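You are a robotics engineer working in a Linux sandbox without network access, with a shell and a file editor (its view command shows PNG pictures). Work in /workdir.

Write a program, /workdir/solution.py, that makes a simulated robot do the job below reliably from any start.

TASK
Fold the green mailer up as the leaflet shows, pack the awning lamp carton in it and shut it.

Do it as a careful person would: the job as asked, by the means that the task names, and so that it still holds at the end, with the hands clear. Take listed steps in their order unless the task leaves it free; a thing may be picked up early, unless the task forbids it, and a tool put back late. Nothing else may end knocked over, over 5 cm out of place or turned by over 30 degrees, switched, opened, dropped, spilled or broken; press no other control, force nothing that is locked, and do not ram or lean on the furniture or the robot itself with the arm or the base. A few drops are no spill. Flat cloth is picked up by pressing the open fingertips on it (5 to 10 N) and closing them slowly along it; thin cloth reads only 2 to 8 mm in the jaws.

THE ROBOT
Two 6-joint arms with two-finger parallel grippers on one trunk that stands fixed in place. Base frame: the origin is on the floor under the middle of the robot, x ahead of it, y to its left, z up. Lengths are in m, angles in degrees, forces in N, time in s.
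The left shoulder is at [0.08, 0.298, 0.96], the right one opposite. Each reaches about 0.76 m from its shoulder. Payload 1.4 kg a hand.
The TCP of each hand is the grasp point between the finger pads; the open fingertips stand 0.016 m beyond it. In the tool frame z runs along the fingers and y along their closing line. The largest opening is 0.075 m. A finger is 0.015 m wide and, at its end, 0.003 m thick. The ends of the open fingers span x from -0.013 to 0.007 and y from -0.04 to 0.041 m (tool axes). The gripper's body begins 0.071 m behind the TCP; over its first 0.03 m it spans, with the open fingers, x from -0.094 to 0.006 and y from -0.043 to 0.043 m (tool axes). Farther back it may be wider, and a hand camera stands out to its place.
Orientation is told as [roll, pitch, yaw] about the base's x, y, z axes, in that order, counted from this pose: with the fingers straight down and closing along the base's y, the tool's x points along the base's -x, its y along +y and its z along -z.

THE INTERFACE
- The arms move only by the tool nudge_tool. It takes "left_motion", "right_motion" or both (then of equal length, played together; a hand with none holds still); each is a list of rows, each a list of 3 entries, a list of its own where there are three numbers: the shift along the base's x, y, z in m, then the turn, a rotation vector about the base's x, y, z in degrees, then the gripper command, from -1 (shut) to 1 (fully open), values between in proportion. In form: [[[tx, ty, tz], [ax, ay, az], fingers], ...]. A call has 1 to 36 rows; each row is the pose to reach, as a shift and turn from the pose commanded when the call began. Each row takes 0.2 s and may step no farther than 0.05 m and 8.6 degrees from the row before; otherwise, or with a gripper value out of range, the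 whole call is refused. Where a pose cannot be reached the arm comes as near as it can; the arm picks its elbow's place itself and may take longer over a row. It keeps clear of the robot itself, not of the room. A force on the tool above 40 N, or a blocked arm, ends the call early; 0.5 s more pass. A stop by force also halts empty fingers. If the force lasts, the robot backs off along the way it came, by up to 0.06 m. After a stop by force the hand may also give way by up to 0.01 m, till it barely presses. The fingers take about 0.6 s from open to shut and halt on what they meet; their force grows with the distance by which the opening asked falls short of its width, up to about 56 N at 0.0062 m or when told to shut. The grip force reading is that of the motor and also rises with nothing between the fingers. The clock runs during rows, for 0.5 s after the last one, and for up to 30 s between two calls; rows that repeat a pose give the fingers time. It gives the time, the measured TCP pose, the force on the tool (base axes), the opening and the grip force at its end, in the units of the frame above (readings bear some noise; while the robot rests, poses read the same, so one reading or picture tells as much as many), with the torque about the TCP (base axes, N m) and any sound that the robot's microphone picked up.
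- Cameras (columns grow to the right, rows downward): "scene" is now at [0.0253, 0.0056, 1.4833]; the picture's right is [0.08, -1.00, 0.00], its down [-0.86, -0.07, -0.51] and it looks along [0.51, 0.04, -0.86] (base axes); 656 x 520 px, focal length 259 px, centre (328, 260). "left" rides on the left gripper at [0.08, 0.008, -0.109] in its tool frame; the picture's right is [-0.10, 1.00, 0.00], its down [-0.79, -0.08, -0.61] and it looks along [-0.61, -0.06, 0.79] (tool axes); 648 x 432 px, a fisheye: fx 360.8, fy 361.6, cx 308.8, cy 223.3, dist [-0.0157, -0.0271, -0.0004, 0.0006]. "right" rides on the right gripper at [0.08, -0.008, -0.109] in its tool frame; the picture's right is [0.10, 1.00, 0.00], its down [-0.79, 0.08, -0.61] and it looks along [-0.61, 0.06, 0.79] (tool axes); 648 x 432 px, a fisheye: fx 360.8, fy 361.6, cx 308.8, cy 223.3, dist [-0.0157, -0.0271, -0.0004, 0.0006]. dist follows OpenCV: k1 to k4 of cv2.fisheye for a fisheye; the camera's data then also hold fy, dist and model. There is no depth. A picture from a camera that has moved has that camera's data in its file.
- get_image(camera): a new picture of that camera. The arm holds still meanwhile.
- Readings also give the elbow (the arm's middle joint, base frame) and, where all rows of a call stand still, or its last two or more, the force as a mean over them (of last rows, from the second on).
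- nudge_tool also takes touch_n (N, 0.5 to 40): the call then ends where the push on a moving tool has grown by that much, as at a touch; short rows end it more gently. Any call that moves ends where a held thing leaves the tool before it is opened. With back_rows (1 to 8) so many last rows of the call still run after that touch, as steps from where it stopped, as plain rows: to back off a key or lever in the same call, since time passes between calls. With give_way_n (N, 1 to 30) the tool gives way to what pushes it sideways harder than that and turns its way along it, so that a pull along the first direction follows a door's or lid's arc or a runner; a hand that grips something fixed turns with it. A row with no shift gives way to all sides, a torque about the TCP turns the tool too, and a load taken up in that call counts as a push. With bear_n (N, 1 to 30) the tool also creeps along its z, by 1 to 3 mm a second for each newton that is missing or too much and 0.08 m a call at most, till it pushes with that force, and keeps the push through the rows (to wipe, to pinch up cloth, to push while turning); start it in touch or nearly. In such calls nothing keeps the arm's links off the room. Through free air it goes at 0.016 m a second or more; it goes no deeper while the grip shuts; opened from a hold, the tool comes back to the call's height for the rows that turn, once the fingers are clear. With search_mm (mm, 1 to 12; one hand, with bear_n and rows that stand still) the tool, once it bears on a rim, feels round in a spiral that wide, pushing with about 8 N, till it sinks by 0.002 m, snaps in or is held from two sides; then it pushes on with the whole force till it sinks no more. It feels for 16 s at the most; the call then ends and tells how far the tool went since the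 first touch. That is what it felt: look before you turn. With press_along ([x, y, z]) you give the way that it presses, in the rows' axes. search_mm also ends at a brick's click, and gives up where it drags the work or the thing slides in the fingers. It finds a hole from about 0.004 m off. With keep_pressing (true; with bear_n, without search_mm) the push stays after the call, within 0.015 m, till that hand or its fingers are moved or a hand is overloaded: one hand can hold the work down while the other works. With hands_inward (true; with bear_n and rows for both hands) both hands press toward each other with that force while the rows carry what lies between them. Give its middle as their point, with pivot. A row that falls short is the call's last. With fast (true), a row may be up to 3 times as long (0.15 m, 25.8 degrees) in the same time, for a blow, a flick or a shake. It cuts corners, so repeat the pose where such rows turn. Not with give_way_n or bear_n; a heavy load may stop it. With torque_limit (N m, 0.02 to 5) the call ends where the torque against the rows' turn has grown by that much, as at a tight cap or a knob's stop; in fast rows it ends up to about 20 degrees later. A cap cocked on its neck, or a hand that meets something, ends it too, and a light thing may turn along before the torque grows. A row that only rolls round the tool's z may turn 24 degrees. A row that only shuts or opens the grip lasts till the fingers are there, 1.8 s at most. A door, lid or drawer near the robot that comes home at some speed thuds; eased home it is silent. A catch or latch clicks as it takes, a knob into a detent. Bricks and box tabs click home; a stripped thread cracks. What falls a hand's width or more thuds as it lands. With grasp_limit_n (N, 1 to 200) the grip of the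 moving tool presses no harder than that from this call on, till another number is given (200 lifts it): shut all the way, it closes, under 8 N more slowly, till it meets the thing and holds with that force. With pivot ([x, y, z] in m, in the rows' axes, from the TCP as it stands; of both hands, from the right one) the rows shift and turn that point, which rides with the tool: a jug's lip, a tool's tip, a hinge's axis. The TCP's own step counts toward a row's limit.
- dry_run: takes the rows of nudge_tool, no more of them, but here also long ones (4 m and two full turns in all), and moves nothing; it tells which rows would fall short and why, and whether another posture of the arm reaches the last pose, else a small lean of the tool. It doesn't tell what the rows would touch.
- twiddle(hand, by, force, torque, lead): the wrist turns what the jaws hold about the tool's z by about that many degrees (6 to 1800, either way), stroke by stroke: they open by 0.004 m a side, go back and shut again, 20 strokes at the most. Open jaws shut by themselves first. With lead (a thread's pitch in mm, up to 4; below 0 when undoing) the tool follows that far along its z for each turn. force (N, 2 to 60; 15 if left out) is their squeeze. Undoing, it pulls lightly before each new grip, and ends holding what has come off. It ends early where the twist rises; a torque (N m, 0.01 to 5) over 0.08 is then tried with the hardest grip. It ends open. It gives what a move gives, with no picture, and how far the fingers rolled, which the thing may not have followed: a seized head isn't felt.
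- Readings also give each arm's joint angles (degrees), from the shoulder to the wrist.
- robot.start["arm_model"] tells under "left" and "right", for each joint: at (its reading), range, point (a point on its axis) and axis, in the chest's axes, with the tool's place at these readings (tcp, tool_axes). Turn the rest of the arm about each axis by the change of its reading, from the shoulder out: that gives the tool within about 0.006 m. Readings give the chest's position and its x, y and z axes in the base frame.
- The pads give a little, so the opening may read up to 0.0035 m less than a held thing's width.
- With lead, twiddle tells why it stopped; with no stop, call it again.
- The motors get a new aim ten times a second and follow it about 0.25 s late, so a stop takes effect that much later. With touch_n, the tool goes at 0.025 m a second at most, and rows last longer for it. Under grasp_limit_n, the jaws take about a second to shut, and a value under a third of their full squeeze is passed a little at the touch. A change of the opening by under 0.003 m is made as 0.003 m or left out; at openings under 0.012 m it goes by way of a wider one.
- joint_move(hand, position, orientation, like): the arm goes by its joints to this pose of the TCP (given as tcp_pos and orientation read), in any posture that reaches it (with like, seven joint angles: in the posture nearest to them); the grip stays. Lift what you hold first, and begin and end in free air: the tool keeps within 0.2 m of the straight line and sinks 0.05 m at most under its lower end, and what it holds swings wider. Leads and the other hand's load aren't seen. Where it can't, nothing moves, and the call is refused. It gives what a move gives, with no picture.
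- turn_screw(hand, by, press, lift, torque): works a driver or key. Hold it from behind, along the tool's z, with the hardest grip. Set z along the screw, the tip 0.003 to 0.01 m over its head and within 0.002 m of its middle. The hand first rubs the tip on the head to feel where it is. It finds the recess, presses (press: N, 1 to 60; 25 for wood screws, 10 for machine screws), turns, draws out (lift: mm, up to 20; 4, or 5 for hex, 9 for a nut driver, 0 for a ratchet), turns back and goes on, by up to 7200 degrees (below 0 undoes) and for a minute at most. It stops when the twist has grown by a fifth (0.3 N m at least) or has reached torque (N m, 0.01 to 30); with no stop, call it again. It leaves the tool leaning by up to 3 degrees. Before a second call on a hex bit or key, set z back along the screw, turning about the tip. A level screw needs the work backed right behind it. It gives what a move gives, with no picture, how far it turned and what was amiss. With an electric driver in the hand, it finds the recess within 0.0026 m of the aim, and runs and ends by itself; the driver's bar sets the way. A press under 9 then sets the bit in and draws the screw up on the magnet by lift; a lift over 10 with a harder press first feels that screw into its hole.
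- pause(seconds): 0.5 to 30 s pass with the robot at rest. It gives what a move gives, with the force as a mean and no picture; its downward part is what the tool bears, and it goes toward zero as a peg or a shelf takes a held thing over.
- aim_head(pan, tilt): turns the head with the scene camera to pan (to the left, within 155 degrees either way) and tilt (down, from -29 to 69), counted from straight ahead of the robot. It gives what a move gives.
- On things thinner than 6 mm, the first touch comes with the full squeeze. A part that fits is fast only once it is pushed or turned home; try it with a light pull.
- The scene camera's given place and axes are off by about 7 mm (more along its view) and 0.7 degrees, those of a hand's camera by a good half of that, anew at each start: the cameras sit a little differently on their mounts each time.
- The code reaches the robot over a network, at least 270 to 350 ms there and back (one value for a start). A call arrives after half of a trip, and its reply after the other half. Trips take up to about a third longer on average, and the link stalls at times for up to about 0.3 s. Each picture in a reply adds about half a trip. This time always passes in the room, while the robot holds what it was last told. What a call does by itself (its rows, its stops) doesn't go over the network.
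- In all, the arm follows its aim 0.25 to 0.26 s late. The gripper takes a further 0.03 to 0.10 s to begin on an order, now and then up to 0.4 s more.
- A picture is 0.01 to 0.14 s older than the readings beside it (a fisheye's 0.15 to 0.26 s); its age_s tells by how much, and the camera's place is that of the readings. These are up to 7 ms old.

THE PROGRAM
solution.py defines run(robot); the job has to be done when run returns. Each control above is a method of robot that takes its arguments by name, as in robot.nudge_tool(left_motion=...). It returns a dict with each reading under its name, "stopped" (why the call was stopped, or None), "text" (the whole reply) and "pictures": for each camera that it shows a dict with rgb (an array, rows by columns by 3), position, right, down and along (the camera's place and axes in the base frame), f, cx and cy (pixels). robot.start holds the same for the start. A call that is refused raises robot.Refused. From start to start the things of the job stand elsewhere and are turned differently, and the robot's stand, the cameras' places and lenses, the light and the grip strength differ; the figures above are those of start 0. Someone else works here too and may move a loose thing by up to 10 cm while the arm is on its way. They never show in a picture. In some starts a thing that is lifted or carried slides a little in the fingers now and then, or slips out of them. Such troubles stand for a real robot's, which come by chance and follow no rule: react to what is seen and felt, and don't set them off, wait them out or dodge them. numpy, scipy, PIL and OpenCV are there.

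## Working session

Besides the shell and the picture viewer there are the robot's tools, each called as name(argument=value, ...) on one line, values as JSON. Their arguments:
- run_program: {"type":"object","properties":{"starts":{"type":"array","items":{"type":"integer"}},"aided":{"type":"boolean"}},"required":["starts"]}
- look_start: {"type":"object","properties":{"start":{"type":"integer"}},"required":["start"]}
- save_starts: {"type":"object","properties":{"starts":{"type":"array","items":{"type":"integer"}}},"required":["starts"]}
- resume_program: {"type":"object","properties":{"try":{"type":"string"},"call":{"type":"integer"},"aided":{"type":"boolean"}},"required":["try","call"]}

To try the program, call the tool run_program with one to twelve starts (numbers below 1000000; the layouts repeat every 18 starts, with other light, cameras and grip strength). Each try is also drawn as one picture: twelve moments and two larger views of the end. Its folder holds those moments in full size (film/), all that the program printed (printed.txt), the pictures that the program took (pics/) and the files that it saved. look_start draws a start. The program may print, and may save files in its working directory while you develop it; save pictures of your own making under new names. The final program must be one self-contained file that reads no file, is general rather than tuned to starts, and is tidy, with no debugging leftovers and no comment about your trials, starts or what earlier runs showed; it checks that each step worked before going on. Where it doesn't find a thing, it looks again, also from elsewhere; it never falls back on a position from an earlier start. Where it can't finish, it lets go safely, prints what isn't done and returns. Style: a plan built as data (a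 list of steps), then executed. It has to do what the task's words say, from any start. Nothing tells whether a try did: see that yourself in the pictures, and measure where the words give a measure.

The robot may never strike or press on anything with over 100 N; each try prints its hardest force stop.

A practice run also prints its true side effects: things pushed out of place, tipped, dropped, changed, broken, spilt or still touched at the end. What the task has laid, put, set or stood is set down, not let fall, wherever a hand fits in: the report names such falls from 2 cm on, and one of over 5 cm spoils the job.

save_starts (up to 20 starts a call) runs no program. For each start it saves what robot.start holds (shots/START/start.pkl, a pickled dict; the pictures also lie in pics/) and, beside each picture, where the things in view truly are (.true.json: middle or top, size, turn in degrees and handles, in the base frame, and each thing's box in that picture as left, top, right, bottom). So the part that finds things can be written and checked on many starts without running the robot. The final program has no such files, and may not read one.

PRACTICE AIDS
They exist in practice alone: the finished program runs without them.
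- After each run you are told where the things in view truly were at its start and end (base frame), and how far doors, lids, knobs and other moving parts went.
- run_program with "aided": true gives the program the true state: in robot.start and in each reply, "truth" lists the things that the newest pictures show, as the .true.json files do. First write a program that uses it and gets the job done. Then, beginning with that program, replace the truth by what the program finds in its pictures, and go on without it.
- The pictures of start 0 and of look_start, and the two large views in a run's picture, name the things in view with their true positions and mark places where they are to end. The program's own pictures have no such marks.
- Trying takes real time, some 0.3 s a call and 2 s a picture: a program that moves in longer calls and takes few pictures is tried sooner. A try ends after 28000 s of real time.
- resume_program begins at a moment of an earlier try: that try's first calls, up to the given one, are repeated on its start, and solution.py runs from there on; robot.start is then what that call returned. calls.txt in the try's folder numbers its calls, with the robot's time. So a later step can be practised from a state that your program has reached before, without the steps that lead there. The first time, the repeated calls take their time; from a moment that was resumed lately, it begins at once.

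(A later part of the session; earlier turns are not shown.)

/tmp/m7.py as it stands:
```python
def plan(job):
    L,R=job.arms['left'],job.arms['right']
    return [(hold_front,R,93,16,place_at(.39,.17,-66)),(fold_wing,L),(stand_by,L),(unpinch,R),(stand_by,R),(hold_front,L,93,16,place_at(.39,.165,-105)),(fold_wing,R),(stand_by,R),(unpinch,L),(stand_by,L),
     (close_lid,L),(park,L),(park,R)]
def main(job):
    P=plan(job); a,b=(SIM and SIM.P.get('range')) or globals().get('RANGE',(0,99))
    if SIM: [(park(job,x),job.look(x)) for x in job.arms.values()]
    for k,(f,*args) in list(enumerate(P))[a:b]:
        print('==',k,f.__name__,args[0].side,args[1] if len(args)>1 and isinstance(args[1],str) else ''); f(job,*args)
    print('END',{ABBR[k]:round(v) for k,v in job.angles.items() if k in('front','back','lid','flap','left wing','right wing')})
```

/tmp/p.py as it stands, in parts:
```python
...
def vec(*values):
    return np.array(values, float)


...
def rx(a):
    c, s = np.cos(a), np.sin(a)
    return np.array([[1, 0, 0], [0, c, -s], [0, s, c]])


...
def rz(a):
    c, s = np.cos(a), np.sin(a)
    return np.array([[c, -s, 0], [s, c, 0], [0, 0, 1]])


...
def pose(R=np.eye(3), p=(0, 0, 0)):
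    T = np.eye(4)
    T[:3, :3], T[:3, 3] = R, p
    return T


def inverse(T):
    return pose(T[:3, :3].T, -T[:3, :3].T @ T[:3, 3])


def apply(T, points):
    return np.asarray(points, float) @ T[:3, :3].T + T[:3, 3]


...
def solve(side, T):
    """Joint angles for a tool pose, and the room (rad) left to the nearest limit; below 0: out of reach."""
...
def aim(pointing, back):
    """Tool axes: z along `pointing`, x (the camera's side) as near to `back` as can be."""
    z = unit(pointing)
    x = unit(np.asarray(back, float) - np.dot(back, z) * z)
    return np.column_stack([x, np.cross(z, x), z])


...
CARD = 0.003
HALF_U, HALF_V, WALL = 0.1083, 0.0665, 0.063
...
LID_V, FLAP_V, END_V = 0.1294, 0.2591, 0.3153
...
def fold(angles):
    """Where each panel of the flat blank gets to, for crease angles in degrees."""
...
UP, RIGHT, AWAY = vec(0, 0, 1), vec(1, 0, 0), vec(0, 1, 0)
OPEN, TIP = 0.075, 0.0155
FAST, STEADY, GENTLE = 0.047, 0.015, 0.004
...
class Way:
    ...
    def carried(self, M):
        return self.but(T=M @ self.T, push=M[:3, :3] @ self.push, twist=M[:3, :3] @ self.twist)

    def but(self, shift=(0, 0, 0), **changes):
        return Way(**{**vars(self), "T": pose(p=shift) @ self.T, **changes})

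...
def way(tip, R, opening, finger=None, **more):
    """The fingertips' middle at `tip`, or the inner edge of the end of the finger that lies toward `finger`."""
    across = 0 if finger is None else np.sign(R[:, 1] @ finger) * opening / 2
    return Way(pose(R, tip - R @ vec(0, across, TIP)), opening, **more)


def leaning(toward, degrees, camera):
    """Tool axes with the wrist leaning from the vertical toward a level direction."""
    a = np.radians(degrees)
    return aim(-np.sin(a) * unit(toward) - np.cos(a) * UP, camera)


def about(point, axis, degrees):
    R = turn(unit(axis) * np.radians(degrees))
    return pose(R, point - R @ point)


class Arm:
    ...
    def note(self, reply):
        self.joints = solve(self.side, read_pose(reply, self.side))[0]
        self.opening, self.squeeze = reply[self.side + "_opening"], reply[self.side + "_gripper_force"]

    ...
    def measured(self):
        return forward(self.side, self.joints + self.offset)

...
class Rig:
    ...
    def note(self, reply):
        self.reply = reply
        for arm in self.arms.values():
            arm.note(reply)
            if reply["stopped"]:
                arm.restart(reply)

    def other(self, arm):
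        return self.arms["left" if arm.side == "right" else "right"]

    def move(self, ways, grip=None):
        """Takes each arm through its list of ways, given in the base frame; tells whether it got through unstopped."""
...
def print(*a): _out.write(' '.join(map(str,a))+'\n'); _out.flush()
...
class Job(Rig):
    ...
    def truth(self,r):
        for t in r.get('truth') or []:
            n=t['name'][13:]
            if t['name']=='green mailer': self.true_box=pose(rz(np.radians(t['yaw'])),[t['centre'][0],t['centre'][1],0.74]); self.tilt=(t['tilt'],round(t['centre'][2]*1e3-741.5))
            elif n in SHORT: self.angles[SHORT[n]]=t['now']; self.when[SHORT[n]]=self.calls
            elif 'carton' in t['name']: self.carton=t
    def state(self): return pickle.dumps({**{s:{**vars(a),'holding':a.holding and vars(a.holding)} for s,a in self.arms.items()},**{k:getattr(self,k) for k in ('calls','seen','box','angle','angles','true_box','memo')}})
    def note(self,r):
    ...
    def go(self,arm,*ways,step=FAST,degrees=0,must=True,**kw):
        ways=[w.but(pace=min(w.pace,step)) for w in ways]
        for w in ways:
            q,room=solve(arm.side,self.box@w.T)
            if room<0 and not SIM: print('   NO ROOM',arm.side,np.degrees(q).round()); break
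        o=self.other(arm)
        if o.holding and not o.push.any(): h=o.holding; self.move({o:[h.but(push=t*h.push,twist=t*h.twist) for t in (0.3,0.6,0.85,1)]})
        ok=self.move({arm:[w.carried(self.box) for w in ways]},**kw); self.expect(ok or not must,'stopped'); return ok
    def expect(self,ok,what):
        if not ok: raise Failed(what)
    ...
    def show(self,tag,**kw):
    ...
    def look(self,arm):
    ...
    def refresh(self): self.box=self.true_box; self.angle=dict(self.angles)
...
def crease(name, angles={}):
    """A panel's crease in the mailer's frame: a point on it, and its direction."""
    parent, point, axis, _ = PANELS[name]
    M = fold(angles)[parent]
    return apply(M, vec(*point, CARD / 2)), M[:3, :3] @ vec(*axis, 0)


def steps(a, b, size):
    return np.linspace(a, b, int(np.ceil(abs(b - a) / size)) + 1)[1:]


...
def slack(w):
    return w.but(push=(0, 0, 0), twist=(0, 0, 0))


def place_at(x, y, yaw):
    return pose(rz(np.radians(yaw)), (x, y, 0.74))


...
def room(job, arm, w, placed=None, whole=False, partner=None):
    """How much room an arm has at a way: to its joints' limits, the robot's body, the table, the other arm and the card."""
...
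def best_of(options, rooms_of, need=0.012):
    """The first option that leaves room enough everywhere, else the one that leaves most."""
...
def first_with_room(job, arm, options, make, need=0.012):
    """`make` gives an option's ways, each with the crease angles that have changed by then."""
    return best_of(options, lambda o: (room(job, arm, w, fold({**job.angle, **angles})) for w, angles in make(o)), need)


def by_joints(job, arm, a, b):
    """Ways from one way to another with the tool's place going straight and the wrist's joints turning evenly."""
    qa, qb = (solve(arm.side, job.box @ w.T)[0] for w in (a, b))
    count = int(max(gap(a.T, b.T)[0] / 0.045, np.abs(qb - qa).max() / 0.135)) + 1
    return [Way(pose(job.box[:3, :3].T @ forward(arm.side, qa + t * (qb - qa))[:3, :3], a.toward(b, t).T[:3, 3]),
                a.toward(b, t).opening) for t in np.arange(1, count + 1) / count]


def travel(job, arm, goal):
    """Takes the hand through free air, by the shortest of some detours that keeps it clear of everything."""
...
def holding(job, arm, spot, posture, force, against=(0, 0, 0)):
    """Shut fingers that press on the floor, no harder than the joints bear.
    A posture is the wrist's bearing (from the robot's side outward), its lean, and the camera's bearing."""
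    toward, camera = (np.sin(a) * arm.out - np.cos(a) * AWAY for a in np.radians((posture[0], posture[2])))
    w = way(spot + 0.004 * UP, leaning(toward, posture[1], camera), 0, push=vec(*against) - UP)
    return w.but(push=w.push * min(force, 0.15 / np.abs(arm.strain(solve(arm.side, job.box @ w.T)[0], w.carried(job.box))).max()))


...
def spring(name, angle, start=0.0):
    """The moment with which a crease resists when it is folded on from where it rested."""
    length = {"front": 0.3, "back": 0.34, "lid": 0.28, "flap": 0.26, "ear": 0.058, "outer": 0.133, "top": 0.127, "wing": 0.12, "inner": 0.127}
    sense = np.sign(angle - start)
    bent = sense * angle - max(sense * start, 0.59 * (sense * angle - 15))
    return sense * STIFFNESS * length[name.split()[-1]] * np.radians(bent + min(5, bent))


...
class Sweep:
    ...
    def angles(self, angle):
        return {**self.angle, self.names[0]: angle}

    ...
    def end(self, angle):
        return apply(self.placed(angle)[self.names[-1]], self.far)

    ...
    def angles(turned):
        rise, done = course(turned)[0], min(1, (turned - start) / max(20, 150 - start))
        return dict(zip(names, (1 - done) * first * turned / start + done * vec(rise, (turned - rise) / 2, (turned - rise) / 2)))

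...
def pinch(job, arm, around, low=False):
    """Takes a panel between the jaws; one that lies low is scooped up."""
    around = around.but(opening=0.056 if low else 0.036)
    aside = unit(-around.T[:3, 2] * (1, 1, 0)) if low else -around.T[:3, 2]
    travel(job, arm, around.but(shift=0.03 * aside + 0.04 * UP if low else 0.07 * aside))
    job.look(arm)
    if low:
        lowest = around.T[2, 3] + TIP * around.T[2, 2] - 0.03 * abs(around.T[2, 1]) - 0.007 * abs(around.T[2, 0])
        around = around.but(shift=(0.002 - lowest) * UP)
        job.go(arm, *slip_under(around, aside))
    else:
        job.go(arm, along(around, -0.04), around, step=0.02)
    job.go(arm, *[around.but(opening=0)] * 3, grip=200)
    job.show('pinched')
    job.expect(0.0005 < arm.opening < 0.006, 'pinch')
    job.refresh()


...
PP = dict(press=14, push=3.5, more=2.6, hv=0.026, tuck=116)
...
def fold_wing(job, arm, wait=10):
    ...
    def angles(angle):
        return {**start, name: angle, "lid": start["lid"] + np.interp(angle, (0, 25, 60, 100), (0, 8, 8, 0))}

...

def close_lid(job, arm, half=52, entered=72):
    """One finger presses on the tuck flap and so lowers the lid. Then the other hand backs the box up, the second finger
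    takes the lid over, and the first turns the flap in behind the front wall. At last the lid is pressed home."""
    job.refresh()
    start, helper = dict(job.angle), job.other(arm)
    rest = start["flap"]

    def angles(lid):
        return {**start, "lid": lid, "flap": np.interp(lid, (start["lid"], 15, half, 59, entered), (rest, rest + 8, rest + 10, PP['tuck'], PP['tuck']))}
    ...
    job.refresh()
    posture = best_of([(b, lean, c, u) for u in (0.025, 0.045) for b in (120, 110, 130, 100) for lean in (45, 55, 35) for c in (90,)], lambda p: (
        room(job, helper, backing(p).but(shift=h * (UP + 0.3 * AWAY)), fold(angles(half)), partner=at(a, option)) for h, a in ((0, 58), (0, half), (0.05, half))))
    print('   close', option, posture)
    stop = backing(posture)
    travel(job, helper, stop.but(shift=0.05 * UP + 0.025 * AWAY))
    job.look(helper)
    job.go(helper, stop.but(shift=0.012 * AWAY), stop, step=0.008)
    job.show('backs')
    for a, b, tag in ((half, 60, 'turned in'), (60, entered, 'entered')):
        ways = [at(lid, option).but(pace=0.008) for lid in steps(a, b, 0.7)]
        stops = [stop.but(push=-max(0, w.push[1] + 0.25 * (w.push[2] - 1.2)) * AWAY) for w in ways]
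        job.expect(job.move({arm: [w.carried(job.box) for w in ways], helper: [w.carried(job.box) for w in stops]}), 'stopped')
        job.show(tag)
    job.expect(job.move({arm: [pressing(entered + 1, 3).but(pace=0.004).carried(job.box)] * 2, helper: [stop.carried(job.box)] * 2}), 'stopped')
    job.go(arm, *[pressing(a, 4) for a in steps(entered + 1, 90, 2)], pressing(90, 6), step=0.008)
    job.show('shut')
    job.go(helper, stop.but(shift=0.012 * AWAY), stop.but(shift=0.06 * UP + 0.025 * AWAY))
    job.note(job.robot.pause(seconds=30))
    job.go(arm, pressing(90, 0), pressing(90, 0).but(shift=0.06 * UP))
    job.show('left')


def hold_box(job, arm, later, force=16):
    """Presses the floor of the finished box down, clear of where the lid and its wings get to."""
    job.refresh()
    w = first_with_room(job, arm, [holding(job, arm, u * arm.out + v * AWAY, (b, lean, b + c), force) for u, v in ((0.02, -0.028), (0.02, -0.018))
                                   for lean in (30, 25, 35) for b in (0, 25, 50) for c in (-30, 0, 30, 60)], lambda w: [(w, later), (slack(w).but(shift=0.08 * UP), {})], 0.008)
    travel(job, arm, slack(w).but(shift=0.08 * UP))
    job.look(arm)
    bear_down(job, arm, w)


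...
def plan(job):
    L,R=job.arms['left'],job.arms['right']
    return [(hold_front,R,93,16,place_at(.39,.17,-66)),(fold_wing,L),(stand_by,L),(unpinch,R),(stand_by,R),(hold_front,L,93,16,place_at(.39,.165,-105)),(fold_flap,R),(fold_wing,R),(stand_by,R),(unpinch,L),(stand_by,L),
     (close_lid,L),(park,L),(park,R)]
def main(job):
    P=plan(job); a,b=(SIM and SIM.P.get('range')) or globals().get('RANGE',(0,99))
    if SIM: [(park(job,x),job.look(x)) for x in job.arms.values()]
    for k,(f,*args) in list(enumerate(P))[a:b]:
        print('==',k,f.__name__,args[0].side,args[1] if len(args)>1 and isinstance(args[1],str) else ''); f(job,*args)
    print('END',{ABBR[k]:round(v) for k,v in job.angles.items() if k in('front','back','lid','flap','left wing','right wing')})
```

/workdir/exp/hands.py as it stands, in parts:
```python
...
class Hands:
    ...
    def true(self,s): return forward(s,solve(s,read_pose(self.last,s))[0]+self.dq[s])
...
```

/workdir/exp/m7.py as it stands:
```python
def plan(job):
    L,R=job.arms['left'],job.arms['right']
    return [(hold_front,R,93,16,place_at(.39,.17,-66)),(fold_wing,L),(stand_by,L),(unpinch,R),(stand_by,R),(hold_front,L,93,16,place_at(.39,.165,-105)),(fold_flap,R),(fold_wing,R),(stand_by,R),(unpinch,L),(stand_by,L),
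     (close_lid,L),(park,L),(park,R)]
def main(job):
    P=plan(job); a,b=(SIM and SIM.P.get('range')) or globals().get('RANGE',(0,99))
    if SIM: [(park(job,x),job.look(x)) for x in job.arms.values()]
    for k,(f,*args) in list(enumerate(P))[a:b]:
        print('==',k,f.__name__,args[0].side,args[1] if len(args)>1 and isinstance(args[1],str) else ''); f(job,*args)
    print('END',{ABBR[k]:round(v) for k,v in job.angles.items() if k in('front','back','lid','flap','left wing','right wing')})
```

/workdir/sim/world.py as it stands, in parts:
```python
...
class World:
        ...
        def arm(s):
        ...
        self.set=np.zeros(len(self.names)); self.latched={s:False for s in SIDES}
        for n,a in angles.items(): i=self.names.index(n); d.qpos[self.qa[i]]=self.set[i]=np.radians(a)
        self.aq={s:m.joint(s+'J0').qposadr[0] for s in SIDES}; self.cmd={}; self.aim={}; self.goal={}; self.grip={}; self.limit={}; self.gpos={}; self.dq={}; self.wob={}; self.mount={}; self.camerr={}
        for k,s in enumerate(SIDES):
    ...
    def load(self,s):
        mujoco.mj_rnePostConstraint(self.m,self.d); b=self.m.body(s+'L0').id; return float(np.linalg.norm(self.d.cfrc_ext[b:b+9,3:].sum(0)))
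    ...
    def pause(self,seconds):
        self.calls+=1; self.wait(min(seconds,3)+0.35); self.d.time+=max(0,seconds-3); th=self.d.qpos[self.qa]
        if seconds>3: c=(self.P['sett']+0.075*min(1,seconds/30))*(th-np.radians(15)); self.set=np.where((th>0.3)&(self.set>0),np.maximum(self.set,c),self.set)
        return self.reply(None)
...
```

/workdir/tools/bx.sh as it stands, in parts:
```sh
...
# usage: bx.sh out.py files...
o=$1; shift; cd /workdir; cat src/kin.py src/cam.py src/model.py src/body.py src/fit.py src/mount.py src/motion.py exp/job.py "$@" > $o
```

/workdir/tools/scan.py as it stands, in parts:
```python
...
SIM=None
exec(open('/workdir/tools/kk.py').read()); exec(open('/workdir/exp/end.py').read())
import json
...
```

```bash
cd /workdir; python3 - <<'E'
import json
s=open('sim/world.py').read()
s=s.replace("        for n,a in angles.items(): i=self.names.index(n); d.qpos[self.qa[i]]=self.set[i]=np.radians(a)\n","        for n,a in angles.items(): i=self.names.index(n); d.qpos[self.qa[i]]=self.set[i]=np.radians(a); self.set[i]=np.radians(min(a,46)) if n=='back' else self.set[i]\n")
open('sim/world.py','w').write(s)
s=open('exp/end.py').read()
s=s.replace("np.interp(angle, (0, 25, 60, 100), (0, 8, 8, 0))","np.interp(angle, (0, 25, 60, 85, 105), (0, 11, 11, 6, 0))")
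a=s.index("    w = first_with_room(job, arm, [holding(job, arm, u * arm.out"); b=s.index("    travel(job, arm, slack(w).but(shift=0.08 * UP))")
s=s[:a]+'''    w = first_with_room(job, arm, [holding(job, arm, 0.015 * arm.out + v * AWAY, (b, lean, b + c), force) for v in (-0.018, -0.01, -0.002)
                                   for lean in (28, 22) for b in (25, 50, 70) for c in (-30, 0, 30)], lambda w: [(w, later), (slack(w).but(shift=0.08 * UP), {})], 0.012)
'''+s[b:]
open('exp/end.py','w').write(s)
s=open('exp/steps.py').read()
s=s.replace("job.expect(0.0005 < arm.opening < 0.006, 'pinch')","job.expect(-0.0005 < arm.opening < 0.006, 'pinch')")
open('exp/steps.py','w').write(s)
s=open('exp/m7.py').read()
a=s.index("    return [(hold_front"); b=s.index("def main")
s=s[:a]+'''    return [(grasp_side,R),(move_box,R,place_at(.39,.17,-66)),(hold_box,R,{'lid':2,'left wing':120}),(fold_wing,L),(stand_by,R),(move_box,L,place_at(.39,.165,-105)),(hold_box,L,{'lid':-25,'flap':60,'right wing':120}),(fold_flap,R),(fold_wing,R),(stand_by,R),(stand_by,L),
     (close_lid,L),(park,L),(park,R)]
'''+s[b:]
open('exp/m7.py','w').write(s)
E
grep -h "pinched" runs/034*/log.txt runs/033*/log.txt | cut -c1-90 | head; tools/bx.sh /tmp/p.py exp/steps.py exp/end.py exp/m7.py; python3 sim/run.py /tmp/p.py 5 film=1 keep=12 err=0.001 st=b place=[.42,.19,-90] "view={'eye':(-.5,-.15,.25),'at':(0,.03,.11),'f':420}" | cut -c1-170 | sed -n '/== 2/,$p'
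```

```text
[151] pinched 352s @427,163,-88 l[-50,-74,40]w3 r[241,-42,147]w75 
[184] pinched 417s @432,168,-86 l[-239,-44,150]w75 r[37,-77,43]w3 
[211] pinched 467s @433,168,-87 l[-105,64,44]w2 r[37,-77,41]w3 
[207] pinched 456s @440,147,-92 l[-104,67,44]w2 r[57,-36,120]w0 
== 2 hold_box right 
   option 9 of 54 0.013
[17] holds 26s @387,174,-67 r[14,-19,6]w0 lid=1
== 3 fold_wing left 
   option 9 of 30 0.013
   wing (40, -1, 15)
[20] turned 38s @386,174,-67 l[-88,66,142]w50 r[14,-19,6]w0 lid=4 LW=102
[21] squeezed 42s @388,173,-67 l[-69,79,140]w4 r[14,-19,6]w0 lid=2 LW=177
[23] left 55s @388,173,-67 l[-127,67,138]w75 r[14,-19,6]w0 LW=104
== 4 stand_by right 
== 5 move_box left 
   option 1 of 16 0.032
   front hold (0.05, 32, 1)
[31] pinched 74s @391,173,-67 l[-49,-68,41]w2 r[241,-46,148]w75 
[32] holds 75s @389,171,-68 tilt(1, 1) l[-49,-66,42]w2 r[240,-41,148]w75 
[34] dragged 78s @399,166,-104 tilt(1, 2) l[-49,-68,41]w2 r[215,98,148]w75 
[35] dragged 79s @388,167,-105 tilt(2, 3) l[-48,-68,42]w2 r[211,115,148]w75 
[36] let go 82s @384,167,-106 l[-82,-65,112]w30 r[209,121,148]w75 
== 6 hold_box left 
   option 28 of 54 0.015
[42] holds 93s @384,168,-106 l[-16,-9,5]w0 r[209,121,148]w75 
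== 7 fold_flap right 
   option 8 of 18 0.02
   flap (-22, 55, -1)
[47] pinched 101s @383,173,-107 l[-12,-8,5]w0 r[64,104,241]w1 lid=-5 flap=6
[48] folded 106s @386,174,-108 l[-10,-9,6]w0 r[65,90,179]w2 front=91 lid=-26 flap=116
[50] let go 110s @386,176,-107 l[-9,-10,5]w0 r[115,63,263]w30 lid=-7 flap=55
== 8 fold_wing right 
   option 10 of 30 0.01
   wing (80, 1, 8)
   travel spare -0.002 [np.float64(0.04), np.float64(0.024)]
[53] turned 119s @384,177,-107 l[-9,-10,5]w0 r[88,75,141]w49 lid=-11 RW=98
[54] squeezed 123s @390,181,-106 l[-7,-10,5]w0 r[80,89,131]w4 lid=-8 RW=176
[56] left 136s @389,187,-107 l[-3,-9,5]w0 r[139,78,138]w75 RW=103
== 9 stand_by right 
== 10 stand_by left 
   option 1 of 6 0.026
== 11 close_lid left 
   travel spare -0.011 [np.float64(0.049), np.float64(0.014)]
[63] lowered 158s @387,187,-107 l[11,-29,144]w40 r[238,-38,148]w75 lid=53 flap=71
   option 13 of 24 0.014
   close (-0.01, 14, 18, 1) (120, 55, 90, 0.045)
[67] backs 168s @387,187,-107 l[11,-30,144]w40 r[47,76,32]w0 
[68] turned in 171s @390,188,-108 l[10,-39,106]w35 r[46,76,33]w0 lid=71 flap=95
[69] entered 176s @392,188,-109 l[10,-43,87]w38 r[46,76,33]w0 lid=80
[71] shut 180s @381,193,-110 l[16,-51,66]w60 r[43,79,33]w0 front=84 lid=94 flap=84
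[74] left 214s @380,192,-110 l[17,-48,128]w60 r[43,109,94]w0 
== 12 park left 
== 13 park right 
END {'front': 84, 'back': 84, 'lid': 95, 'flap': 83, 'LW': 102, 'RW': 103}

sim 223 real 43 {'k': 1.2, 'mu_f': 0.59, 'mu_c': 0.46, 'sett': 0.59}
```

```bash
cd /workdir; python3 - <<'E'
import json
S=json.load(open('/workdir/sim/states.json')); S['c']={**S['b'],'lid':-8,'flap':56,'left wing':102,'right wing':102}; json.dump(S,open('/workdir/sim/states.json','w'))
E
sed "s/    job.show('backs')/    job.show('backs'); SIM.cut=(12,1,-0.02,['left'],['floor','front','back','lid','flap'],800)/" exp/end.py | sed "s/        job.show(tag)/        job.show(tag); SIM.cut=None if tag=='entered' else SIM.cut/" > /tmp/end.py;  tools/bx.sh /tmp/p.py exp/steps.py /tmp/end.py exp/m7.py; python3 sim/run.py /tmp/p.py 5 film=0 err=0.001 st=c place=[.39,.18,-106] range=[11,12] contacts=1 "carton=[.38,.18]" cyaw=-106 | cut -c1-170
```

```text
== 11 close_lid left 
   travel spare -0.007 [np.float64(0.038), np.float64(0.015)]
[8] lowered 17s @389,180,-106 l[10,-29,148]w39 front=90 back=83 lid=52 flap=67 LFE=90 LBE=90 LO=90 LT=90 LI=90 LW=101 RFE=90 RBE=90 RO=90 RT=90 RI=90 RW=102
       R back ear|R top:9.8 L back ear|L top:9.7 floor|table:3.5 flap|L4:1.4 L1|lid:0.9
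   option 15 of 24 0.011
   close (-0.01, 14, 18, 1) (110, 45, 90, 0.045)
[12] backs 26s @389,180,-106 l[10,-30,147]w39 r[45,77,34]w0 
       L back ear|L top:6.8 R back ear|R top:6.7 floor|table:4.1 flap|L4:2.6 L1|lid:0.8 back|R2:0.4
[13] turned in 29s @394,181,-109 l[9,-39,108]w34 r[44,75,35]w0 lid=70 flap=94
       flap|L4:7.7 floor|table:5.8 back|R4:3.4 back|R2:2.5 L back ear|L top:2.1 R back ear|R top:2.0
[14] entered 33s @397,180,-110 l[9,-42,90]w37 r[43,75,35]w0 lid=79
       flap|L4:6.8 R back ear|R top:4.5 L back ear|L top:4.4 back|R4:4.2 floor|table:3.9 back|R2:3.0
[16] shut 38s @388,183,-111 l[17,-45,73]w60 r[40,78,35]w0 front=84 lid=88 flap=87
       floor|table:6.4 L1|lid:4.5 flap|front:3.2 R back ear|R top:2.4 L back ear|L top:2.3
[19] left 71s @385,184,-111 l[17,-48,132]w60 r[38,109,95]w0 lid=91
       R back ear|R top:4.7 flap|front:2.9 L back ear|L top:2.3 floor|table:2.0
END {'front': 84, 'back': 84, 'lid': 91, 'flap': 85, 'LW': 101, 'RW': 102}

sim 72 real 12 {'k': 1.2, 'mu_f': 0.59, 'mu_c': 0.46, 'sett': 0.59}
```

View /workdir/out/cut.png

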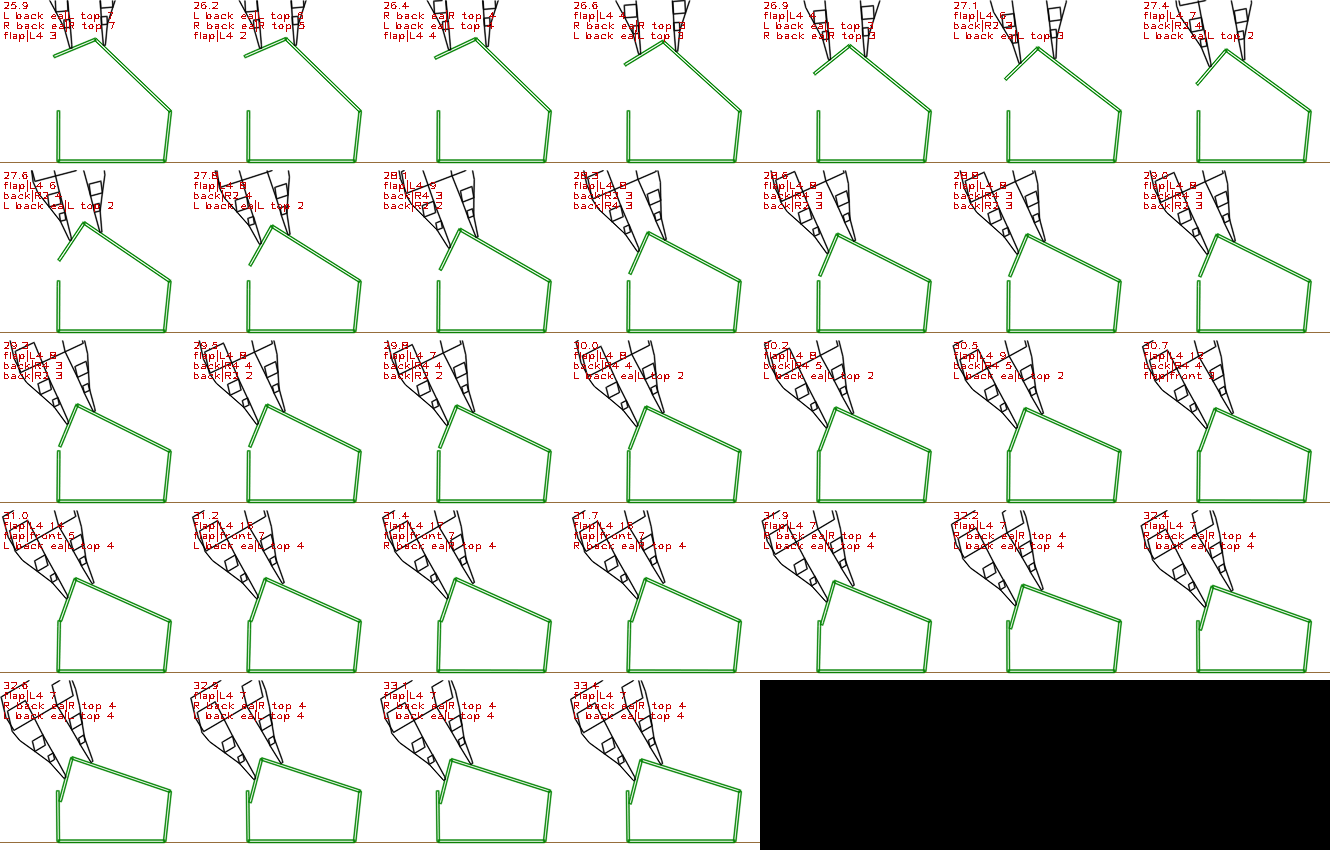

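```bash
cd /workdir; python3 - <<'E'
s=open('exp/end.py').read()
a=s.index("def close_lid("); b=s.index("def hold_box(")
s=s[:a]+'''def close_lid(job, arm, half=48, turned=55, entered=73):
    """One finger presses on the tuck flap and so lowers the lid, while the second keeps it from springing up. The other hand
    backs the box up, and the flap is turned in behind the front wall. At last the lid is pressed home.
    The lid's slope counts from upright."""
    job.refresh()
    start, helper = dict(job.angle), job.other(arm)
    first, rest = start["lid"] + start["back"] - 90, start["flap"]

    def angles(slope):
        return {**start, "lid": slope + 90 - start["back"], "flap": np.interp(slope, (first, 15, half, turned), (rest, rest + 8, rest + 12, PP['tuck']))}

    def axes(lean, option):
        return aim(about(vec(0, 0, 0), RIGHT, lean)[:3, :3] @ -UP - np.tan(np.radians(option[2])) * arm.out, arm.out)

    def at(slope, option, loaded=True):
        now = angles(slope)
        placed = fold(now)
        R = axes(np.clip(slope + now["flap"] / 2 - 90, np.interp(slope, (10, 45), (option[1], 5)), 30), option)
        front = apply(placed["flap"], option[0] * arm.out + (FLAP_V + 0.032) * AWAY)
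        span = (0.002 + apply(inverse(placed["lid"]), front)[2]) / abs(R[:, 1] @ placed["lid"][:3, 2])
        levers = [np.cross(RIGHT, front - crease(name, now)[0]) for name in ("lid", "flap")]
        push = np.linalg.solve([*levers, RIGHT], [spring(name, now[name], start[name]) for name in ("lid", "flap")] + [0])
        return way(front, R, span if slope >= half else at(half, option).opening, -AWAY, push=loaded * push, pace=0.008)

    def pressing(slope, force):
        M = fold(angles(slope))["lid"]
        return way(apply(M, option[0] * arm.out + (FLAP_V - 0.025) * AWAY), axes(np.interp(slope, (entered, 85), (28, 10)), option), 0.06, AWAY, push=force * M[:3, 2], pace=GENTLE)

    def backing(option, posture):
        tip = apply(fold(start)["back"], option[0] * arm.out + posture[2] * helper.out + vec(0, HALF_V + 0.035, -0.006))
        return way(tip, leaning(np.sin(np.radians(posture[0])) * helper.out - np.cos(np.radians(posture[0])) * AWAY, posture[1], helper.out), 0)

    def rooms_of(both):
        yield from (room(job, helper, backing(*both).but(shift=h * (UP + 0.5 * AWAY)), fold(angles(half)), partner=at(a, both[0])) for h, a in ((0, half), (0, turned), (0.05, half)))
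        yield from (room(job, arm, at(a, both[0]), fold(angles(a))) for a in (first, entered, turned, 30))

    option, posture = best_of([((u, lean, slant), (bearing, slope, aside)) for aside in (0.008, 0.025) for u in (-0.02, -0.035) for lean, slant in ((14, 18), (22, 18), (14, 28), (22, 28))
                               for bearing in (120, 110, 130) for slope in (45, 55)], rooms_of)
    print('   close', option, posture)
    above, stop = at(first, option, False), backing(option, posture)
    travel(job, arm, above.but(shift=0.03 * UP, pace=FAST))
    job.look(arm)
    job.go(arm, above.but(shift=0.008 * UP), *[at(a, option) for a in steps(first, half, 3)], grip=200)
    job.show('lowered')
    travel(job, helper, stop.but(shift=0.05 * UP + 0.025 * AWAY))
    job.look(helper)
    job.go(helper, stop.but(shift=0.012 * AWAY), stop, step=0.008)
    job.show('backs')
    more = {arm: vec(0, 0, 0), helper: vec(0, 0, 0)}

    def backed(*ways):
        paths = {arm: ways, helper: [stop.but(push=-max(0, w.push[1] + 0.2 * (w.push[2] - 1.2)) * AWAY) for w in ways]}
        job.expect(job.move({a: [w.but(shift=more[a]).carried(job.box) for w in path] for a, path in paths.items()}), 'stopped')

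    backed(*[at(a, option) for a in steps(half, turned, 0.5)])
    for _ in range(4):
        job.show('turning')
        short = {a: (w.T - inverse(job.box) @ a.measured())[:3, 3] * (0, 1, a is arm) for a, w in ((arm, at(turned, option)), (helper, stop))}
        print('      short', *[(v * 1e3).round() for v in short.values()])
        if max(map(np.linalg.norm, short.values())) < 0.0035:
            break
        more = {a: more[a] + np.clip(1.2 * short[a], -0.012, 0.012) for a in more}
        backed(at(turned, option))
    backed(*[at(a, option) for a in steps(turned, entered, 1)])
    job.show('entered')
    more = {a: 0 * more[a] for a in more}
    backed(*[pressing(entered + 1, 3)] * 2)
    job.go(arm, *[pressing(a, 4) for a in steps(entered + 1, 90, 2)], pressing(90, 8))
    job.show('shut')
    job.go(helper, stop.but(shift=0.012 * AWAY), stop.but(shift=0.06 * UP + 0.025 * AWAY))
    job.note(job.robot.pause(seconds=30))
    job.go(arm, pressing(90, 0), pressing(90, 0).but(shift=0.06 * UP, pace=FAST))
    job.show('left')


'''+s[b:]
open('exp/end.py','w').write(s)
E
tools/bx.sh /tmp/p.py exp/steps.py exp/end.py exp/m7.py; W=150 tools/mm.sh /tmp/p.py "err=0.001 st=c place=[.39,.18,-106] range=[11,12] carton=[.38,.18] cyaw=-106" "close \|option\|turning\|short\|entered\|shut\|END\|TEXT" 5 7 8 9
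```

```text
-- 5 sim 75 real 13 {'k': 1.2, 'mu_f': 0.59, 'mu_c': 0.46, 'sett': 0.59}
   option 26 of 96 0.015
   close (-0.035, 14, 18) (110, 45, 0.008)
[13] turning 30s @391,180,-106 l[34,-32,107]w39 r[42,75,34]w0 lid=68 flap=102
      short [ 0. 10.  7.] [ 0.  2. -0.]
[14] turning 32s @395,180,-108 tilt(1, 1) l[34,-28,114]w39 r[42,75,34]w0 
      short [0. 2. 1.] [-0. -1. -0.]
[15] entered 36s @398,179,-109 tilt(1, 1) l[33,-32,82]w45 r[42,75,34]w0 lid=82 flap=107
[17] shut 42s @386,181,-112 l[38,-52,58]w60 r[33,82,33]w0 front=85 lid=98 flap=80
END {'front': 85, 'back': 84, 'lid': 98, 'flap': 80, 'LW': 102, 'RW': 102}
-- 7 sim 33 real 11 {'k': 1.11, 'mu_f': 0.61, 'mu_c': 0.48, 'sett': 0.58}
   option 26 of 96 0.015
   close (-0.035, 14, 18) (110, 45, 0.008)
[13] turning 32s @393,179,-106 l[33,-31,108]w39 r[41,75,37]w0 lid=67 flap=104
      short [ 0. 10.  8.] [ 0.  3. -0.]
   TEXT 14 left hand out of reach, approached as far as the arm can: rows 2 (the arm would meet the other arm) right hand out of reach, approached as 
-- 8 sim 77 real 11 {'k': 0.96, 'mu_f': 0.62, 'mu_c': 0.45, 'sett': 0.6}
   option 26 of 96 0.014
   close (-0.035, 14, 18) (110, 45, 0.008)
[13] turning 32s @390,180,-106 l[34,-30,109]w39 r[41,75,35]w0 lid=66 flap=106
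      short [0. 7. 6.] [ 0.  3. -0.]
[14] turning 33s @391,179,-107 l[33,-26,114]w39 r[41,75,34]w0 flap=109
      short [0. 2. 1.] [-0.  3.  0.]
[15] entered 38s @392,179,-108 tilt(1, 1) l[33,-28,85]w45 r[40,75,34]w0 lid=80 flap=116
[17] shut 43s @382,180,-110 l[36,-54,58]w60 r[31,84,34]w0 front=85 lid=98 flap=81
END {'front': 85, 'back': 84, 'lid': 98, 'flap': 80, 'LW': 102, 'RW': 102}
-- 9 sim 75 real 13 {'k': 1.24, 'mu_f': 0.52, 'mu_c': 0.47, 'sett': 0.6}
   option 26 of 96 0.015
   close (-0.035, 14, 18) (110, 45, 0.008)
[13] turning 30s @391,180,-106 l[36,-35,109]w39 r[41,75,37]w0 lid=68 flap=97
      short [0. 9. 7.] [0. 4. 0.]
[14] turning 31s @397,180,-109 tilt(3, 3) l[35,-28,117]w39 r[41,77,37]w0 
      short [ 0. -1. -1.] [-0. -1.  0.]
[15] entered 36s @400,179,-110 tilt(3, 4) l[34,-32,86]w45 r[41,77,36]w0 lid=83 flap=101
[17] shut 42s @389,181,-113 l[40,-56,58]w60 r[31,83,38]w0 front=85 lid=98 flap=81
END {'front': 85, 'back': 84, 'lid': 98, 'flap': 80, 'LW': 101, 'RW': 102}
```

```bash
cd /workdir; python3 - <<'E'
s=open('exp/end.py').read()
s=s.replace("half=48, turned=55, entered=73","half=45, turned=52, entered=72")
s=s.replace("vec(0, HALF_V + 0.035, -0.006))","vec(0, HALF_V + 0.05, -0.006))")
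s=s.replace("""        yield from (room(job, helper, backing(*both).but(shift=h * (UP + 0.5 * AWAY)), fold(angles(half)), partner=at(a, both[0])) for h, a in ((0, half), (0, turned), (0.05, half)))
""","""        yield room(job, helper, backing(*both).but(push=-6 * AWAY), partner=at(turned, both[0]).but(shift=0.012 * AWAY)) - 0.004
        yield from (room(job, helper, backing(*both).but(shift=h * (UP + 0.5 * AWAY)), fold(angles(half)), partner=at(half, both[0])) for h in (0, 0.05))
""")
open('exp/end.py','w').write(s)
E
tools/bx.sh /tmp/p.py exp/steps.py exp/end.py exp/m7.py; W=150 tools/mm.sh /tmp/p.py "err=0.001 st=c place=[.39,.18,-106] range=[11,12] carton=[.38,.18] cyaw=-106" "close \|option\|turning\|short\|entered\|shut\|END\|TEXT" 5 7 8 9
```

```text
-- 5 sim 76 real 14 {'k': 1.2, 'mu_f': 0.59, 'mu_c': 0.46, 'sett': 0.59}
   option 3 of 96 0.021
   close (-0.02, 14, 18) (110, 55, 0.008)
[13] turning 30s @390,179,-105 l[19,-29,113]w39 r[27,77,48]w0 lid=65 flap=104
      short [ 0. 10.  6.] [0. 2. 0.]
[14] turning 31s @390,178,-105 tilt(6, 7) l[19,-18,122]w39 r[27,82,47]w0 
      short [ 0. -1. -2.] [ 0. -3.  0.]
[15] entered 36s @393,177,-106 tilt(2, 3) l[19,-30,83]w45 r[26,79,47]w0 lid=82 flap=108
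[17] shut 42s @383,180,-109 l[21,-52,58]w60 r[19,84,49]w0 front=85 lid=98 flap=80
END {'front': 85, 'back': 84, 'lid': 98, 'flap': 80, 'LW': 102, 'RW': 102}
-- 7 sim 78 real 14 {'k': 1.11, 'mu_f': 0.61, 'mu_c': 0.48, 'sett': 0.58}
   option 15 of 96 0.012
   close (-0.02, 14, 28) (110, 55, 0.008)
[13] turning 32s @391,179,-106 l[21,-29,114]w39 r[27,78,50]w0 lid=65 flap=105
      short [-0. 12.  8.] [0. 2. 0.]
[14] turning 34s @392,179,-106 tilt(6, 7) l[21,-17,124]w39 r[27,82,49]w0 
      short [-0. -1. -3.] [ 0. -2.  0.]
[15] entered 38s @393,179,-107 tilt(4, 5) l[21,-27,86]w45 r[26,81,50]w0 lid=83 flap=111
[17] shut 44s @387,181,-109 l[23,-55,59]w60 r[22,82,51]w0 front=85 lid=98 flap=80
END {'front': 85, 'back': 84, 'lid': 98, 'flap': 80, 'LW': 102, 'RW': 102}
-- 8 sim 77 real 13 {'k': 0.96, 'mu_f': 0.62, 'mu_c': 0.45, 'sett': 0.6}
   option 3 of 96 0.014
   close (-0.02, 14, 18) (110, 55, 0.008)
[13] turning 32s @389,179,-105 l[19,-27,115]w39 r[25,77,48]w0 lid=63 flap=107
      short [0. 7. 5.] [0. 3. 0.]
[14] turning 33s @390,178,-105 tilt(3, 4) l[19,-19,122]w39 r[25,80,48]w0 
      short [-0. -1. -2.] [0. 0. 0.]
[15] entered 38s @390,177,-106 l[19,-29,86]w45 r[25,77,48]w0 lid=79 flap=116
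[17] shut 44s @380,180,-108 l[19,-53,58]w60 r[20,86,49]w0 front=85 lid=98 flap=80
END {'front': 85, 'back': 84, 'lid': 98, 'flap': 80, 'LW': 102, 'RW': 101}
-- 9 sim 75 real 15 {'k': 1.24, 'mu_f': 0.52, 'mu_c': 0.47, 'sett': 0.6}
   option 51 of 96 0.014
   close (-0.02, 14, 18) (110, 55, 0.025)
[13] turning 30s @391,180,-106 l[20,-32,113]w39 r[44,78,51]w0 lid=66 flap=96
      short [ 0. 10.  7.] [0. 4. 0.]
[14] turning 31s @399,180,-110 tilt(1, 1) l[19,-27,122]w39 r[43,78,51]w0 lid=63
      short [ 0. -2. -1.] [-0. -1.  0.]
[15] entered 36s @404,179,-112 l[19,-36,88]w45 r[43,77,51]w0 lid=79 flap=100
[17] shut 42s @388,183,-115 l[29,-53,58]w60 r[31,87,53]w0 front=85 lid=98 flap=81
END {'front': 85, 'back': 84, 'lid': 98, 'flap': 80, 'LW': 102, 'RW': 102}
```

```bash
cd /workdir; python3 - <<'E'
s=open('exp/end.py').read()
a=s.index("    more = {arm: vec(0, 0, 0)"); b=s.index("    backed(*[pressing(entered + 1, 3)] * 2)")
s=s[:a]+'''
    def backed(*ways):
        paths = {arm: ways, helper: [stop.but(push=-max(0, w.push[1] + 0.1 * (w.push[2] - 1.2)) * AWAY) for w in ways]}
        job.expect(job.move({a: [w.carried(job.box) for w in path] for a, path in paths.items()}), 'stopped')

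    backed(*[at(a, option) for a in steps(half, turned, 0.5)])
    job.show('turned')
    backed(*[at(a, option) for a in steps(turned, entered, 1)])
    job.show('entered')
'''+s[b:]
s=s.replace("for aside in (0.008, 0.025)","for aside in (0.005, 0.014)").replace("(FLAP_V + 0.032) * AWAY","(FLAP_V + 0.034) * AWAY").replace("entered=72","entered=70")
s=s.replace("    travel(job, helper, stop.but(shift=0.05 * UP + 0.025 * AWAY))","    job.refresh()\n    travel(job, helper, stop.but(shift=0.05 * UP + 0.025 * AWAY))")
s+='''

CARTON = vec(0.13, 0.052, 0.032)


def carton_grips():
    """Ways to take the carton across its width, in its own frame, the plainest first."""
    return [way(vec(-shift * sense, 0, 0.001 - 0.006 * np.cos(np.radians(slant))), rx(np.radians(tilt)) @ leaning(-sense * RIGHT, slant, camera * sense * RIGHT), OPEN)
            for slant, shift, tilts in ((0, 0, (0,)), (15, 0, (0,)), (30, 0.01, (0, 10, -10)), (42, 0.02, (0, 10, -10)), (52, 0.03, (0, 12, -12, 20, -20)))
            for tilt in tilts for sense in (1, -1) for camera in (-1, 1)]


def move_carton(job, arm, goals):
    """Takes the carton and sets it down at the first of some places where the hand has room."""
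    job.refresh()
    placed = fold(job.angle)

    def rooms_of(option):
        grip, goal = option
        for T, opening in ((job.carton, OPEN), (goal, 0.062)):
            w = grip.carried(inverse(job.box) @ T).but(opening=opening)
            yield from (room(job, arm, w.but(shift=h * UP), placed) for h in (0, 0.08))

    grip, goal = best_of([(grip, goal @ pose(rz(a))) for grip in carton_grips() for goal in goals for a in (0, np.pi)], rooms_of)
    travel(job, arm, grip.carried(inverse(job.box) @ job.carton).but(shift=0.08 * UP))
    job.look(arm)
    taking = grip.carried(inverse(job.box) @ job.carton)
    job.go(arm, taking.but(shift=0.03 * UP), taking, step=0.012)
    job.go(arm, *[taking.but(opening=0)] * 3, grip=9)
    job.expect(arm.opening > 0.045, 'carton')
    job.show('taken')
    setting = grip.carried(inverse(job.box) @ goal).but(opening=0)
    high = [w.but(shift=0.085 * UP, opening=arm.opening) for w in (taking, setting)]
    job.go(arm, *[w.but(opening=0) for w in (high[0], *by_joints(job, arm, *high))], step=0.03)
    job.expect(arm.opening > 0.045, 'carton')
    job.go(arm, setting.but(shift=0.012 * UP), setting.but(push=-UP, pace=GENTLE), step=0.015)
    job.show('set')
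    job.go(arm, *[setting.but(opening=0.064)] * 2, setting.but(opening=0.064, shift=0.09 * UP), grip=200, step=0.02)
    job.show('left')
    print('   carton', (1e3 * (inverse(job.true_box) @ job.carton)[:3, 3]).round())


def pack(job, arm):
    job.refresh()
    move_carton(job, arm, [job.box @ pose(rz(np.radians(a)), (u, v, CARD + CARTON[2] / 2)) for u, v, a in ((0, -0.015, 0), (0, -0.022, 0), (0, -0.008, 0))])


def stage_carton(job, arm):
    job.refresh()
    move_carton(job, arm, [job.box @ pose(rz(np.radians(a)), (*(0.23 * arm.out - 0.0 * AWAY)[:2], CARTON[2] / 2)) for a in (90, 60, 120, 30, 150, 0)])
'''
open('exp/end.py','w').write(s)
s=open('exp/job.py').read()
s=s.replace("elif 'carton' in t['name']: self.carton=t","elif 'carton' in t['name']: self.carton=pose(rz(np.radians(t['yaw'])),t['centre'])")
s=s.replace("('calls','seen','box','angle','angles','true_box','memo')","('calls','seen','box','angle','angles','true_box','memo','carton')")
open('exp/job.py','w').write(s)
s=open('exp/m7.py').read()
s=s.replace("     (close_lid,L),","     (stage_carton,R),(pack,R),(stand_by,R),(close_lid,L),")
open('exp/m7.py','w').write(s)
E
python3 - <<'E'
import json
for t in json.load(open('/workdir/shots/7/pics/000_scene.true.json'))['things']:
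    if 'mailer ' not in t['name']: print({k:v for k,v in t.items() if k!='box'})
E
tools/bx.sh /tmp/p.py exp/steps.py exp/end.py exp/m7.py; python3 sim/run.py /tmp/p.py 7 film=1 keep=8 err=0.001 st=c place=[.39,.18,-106] range=[11,15] carton=[.6,-.2] cyaw=20 "view={'eye':(-.1,-.5,.5),'at':(0,.03,.11),'f':380}" | cut -c1-170
```

```text
{'name': 'green mailer', 'centre': [0.347, 0.2, 0.741], 'size': [0.216, 0.133, 0.003], 'yaw': -88.0, 'tilt': 0, 'foot_top_z': [0.74, 0.743]}
{'name': 'awning lamp carton', 'centre': [0.774, -0.127, 0.756], 'size': [0.13, 0.052, 0.032], 'yaw': -43.0, 'tilt': 0, 'foot_top_z': [0.74, 0.772]}
== 11 stage_carton right 
   option 98 of 624 0.039
[8] taken 14s @390,180,-106 r[310,299,12]w52 front=90 back=83 lid=-3 flap=55 LFE=90 LBE=90 LO=90 LT=90 LI=90 LW=102 RFE=90 RBE=90 RO=90 RT=90 RI=90 RW=102
[10] set 22s @389,180,-106 r[227,-9,12]w52 
[11] left 24s @389,180,-106 r[225,-9,102]w64 
   carton [231.  -2.  16.]
== 12 pack right 
   option 53 of 312 0.006
[15] taken 30s @389,180,-106 r[223,-9,13]w52 
[17] set 38s @403,335,-101 r[152,7,41]w52 RW=107
[18] left 41s @403,336,-101 r[162,4,107]w64 
   carton [143.   7.  56.]
== 13 stand_by right 
== 14 close_lid left 
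   option 75 of 96 -0.134
   close (-0.035, 14, 18) (110, 55, 0.014)
   travel spare -0.004 [np.float64(0.032), np.float64(0.015)]
[23] lowered 58s @402,337,-101 l[36,-29,148]w44 r[241,-39,151]w75 lid=52 flap=67
   travel spare 0.0 [np.float64(0.047), np.float64(-0.136)]
   TEXT 25 right hand out of reach, approached as far as the arm can: rows 7 (right: out of reach [ 47.  76. -75. -31. -21.  13.])
[25] FAILED stopped 62s @403,338,-101 l[36,-30,147]w44 r[135,40,122]w0 

sim 62 real 16 {'k': 1.11, 'mu_f': 0.61, 'mu_c': 0.48, 'sett': 0.58}
```

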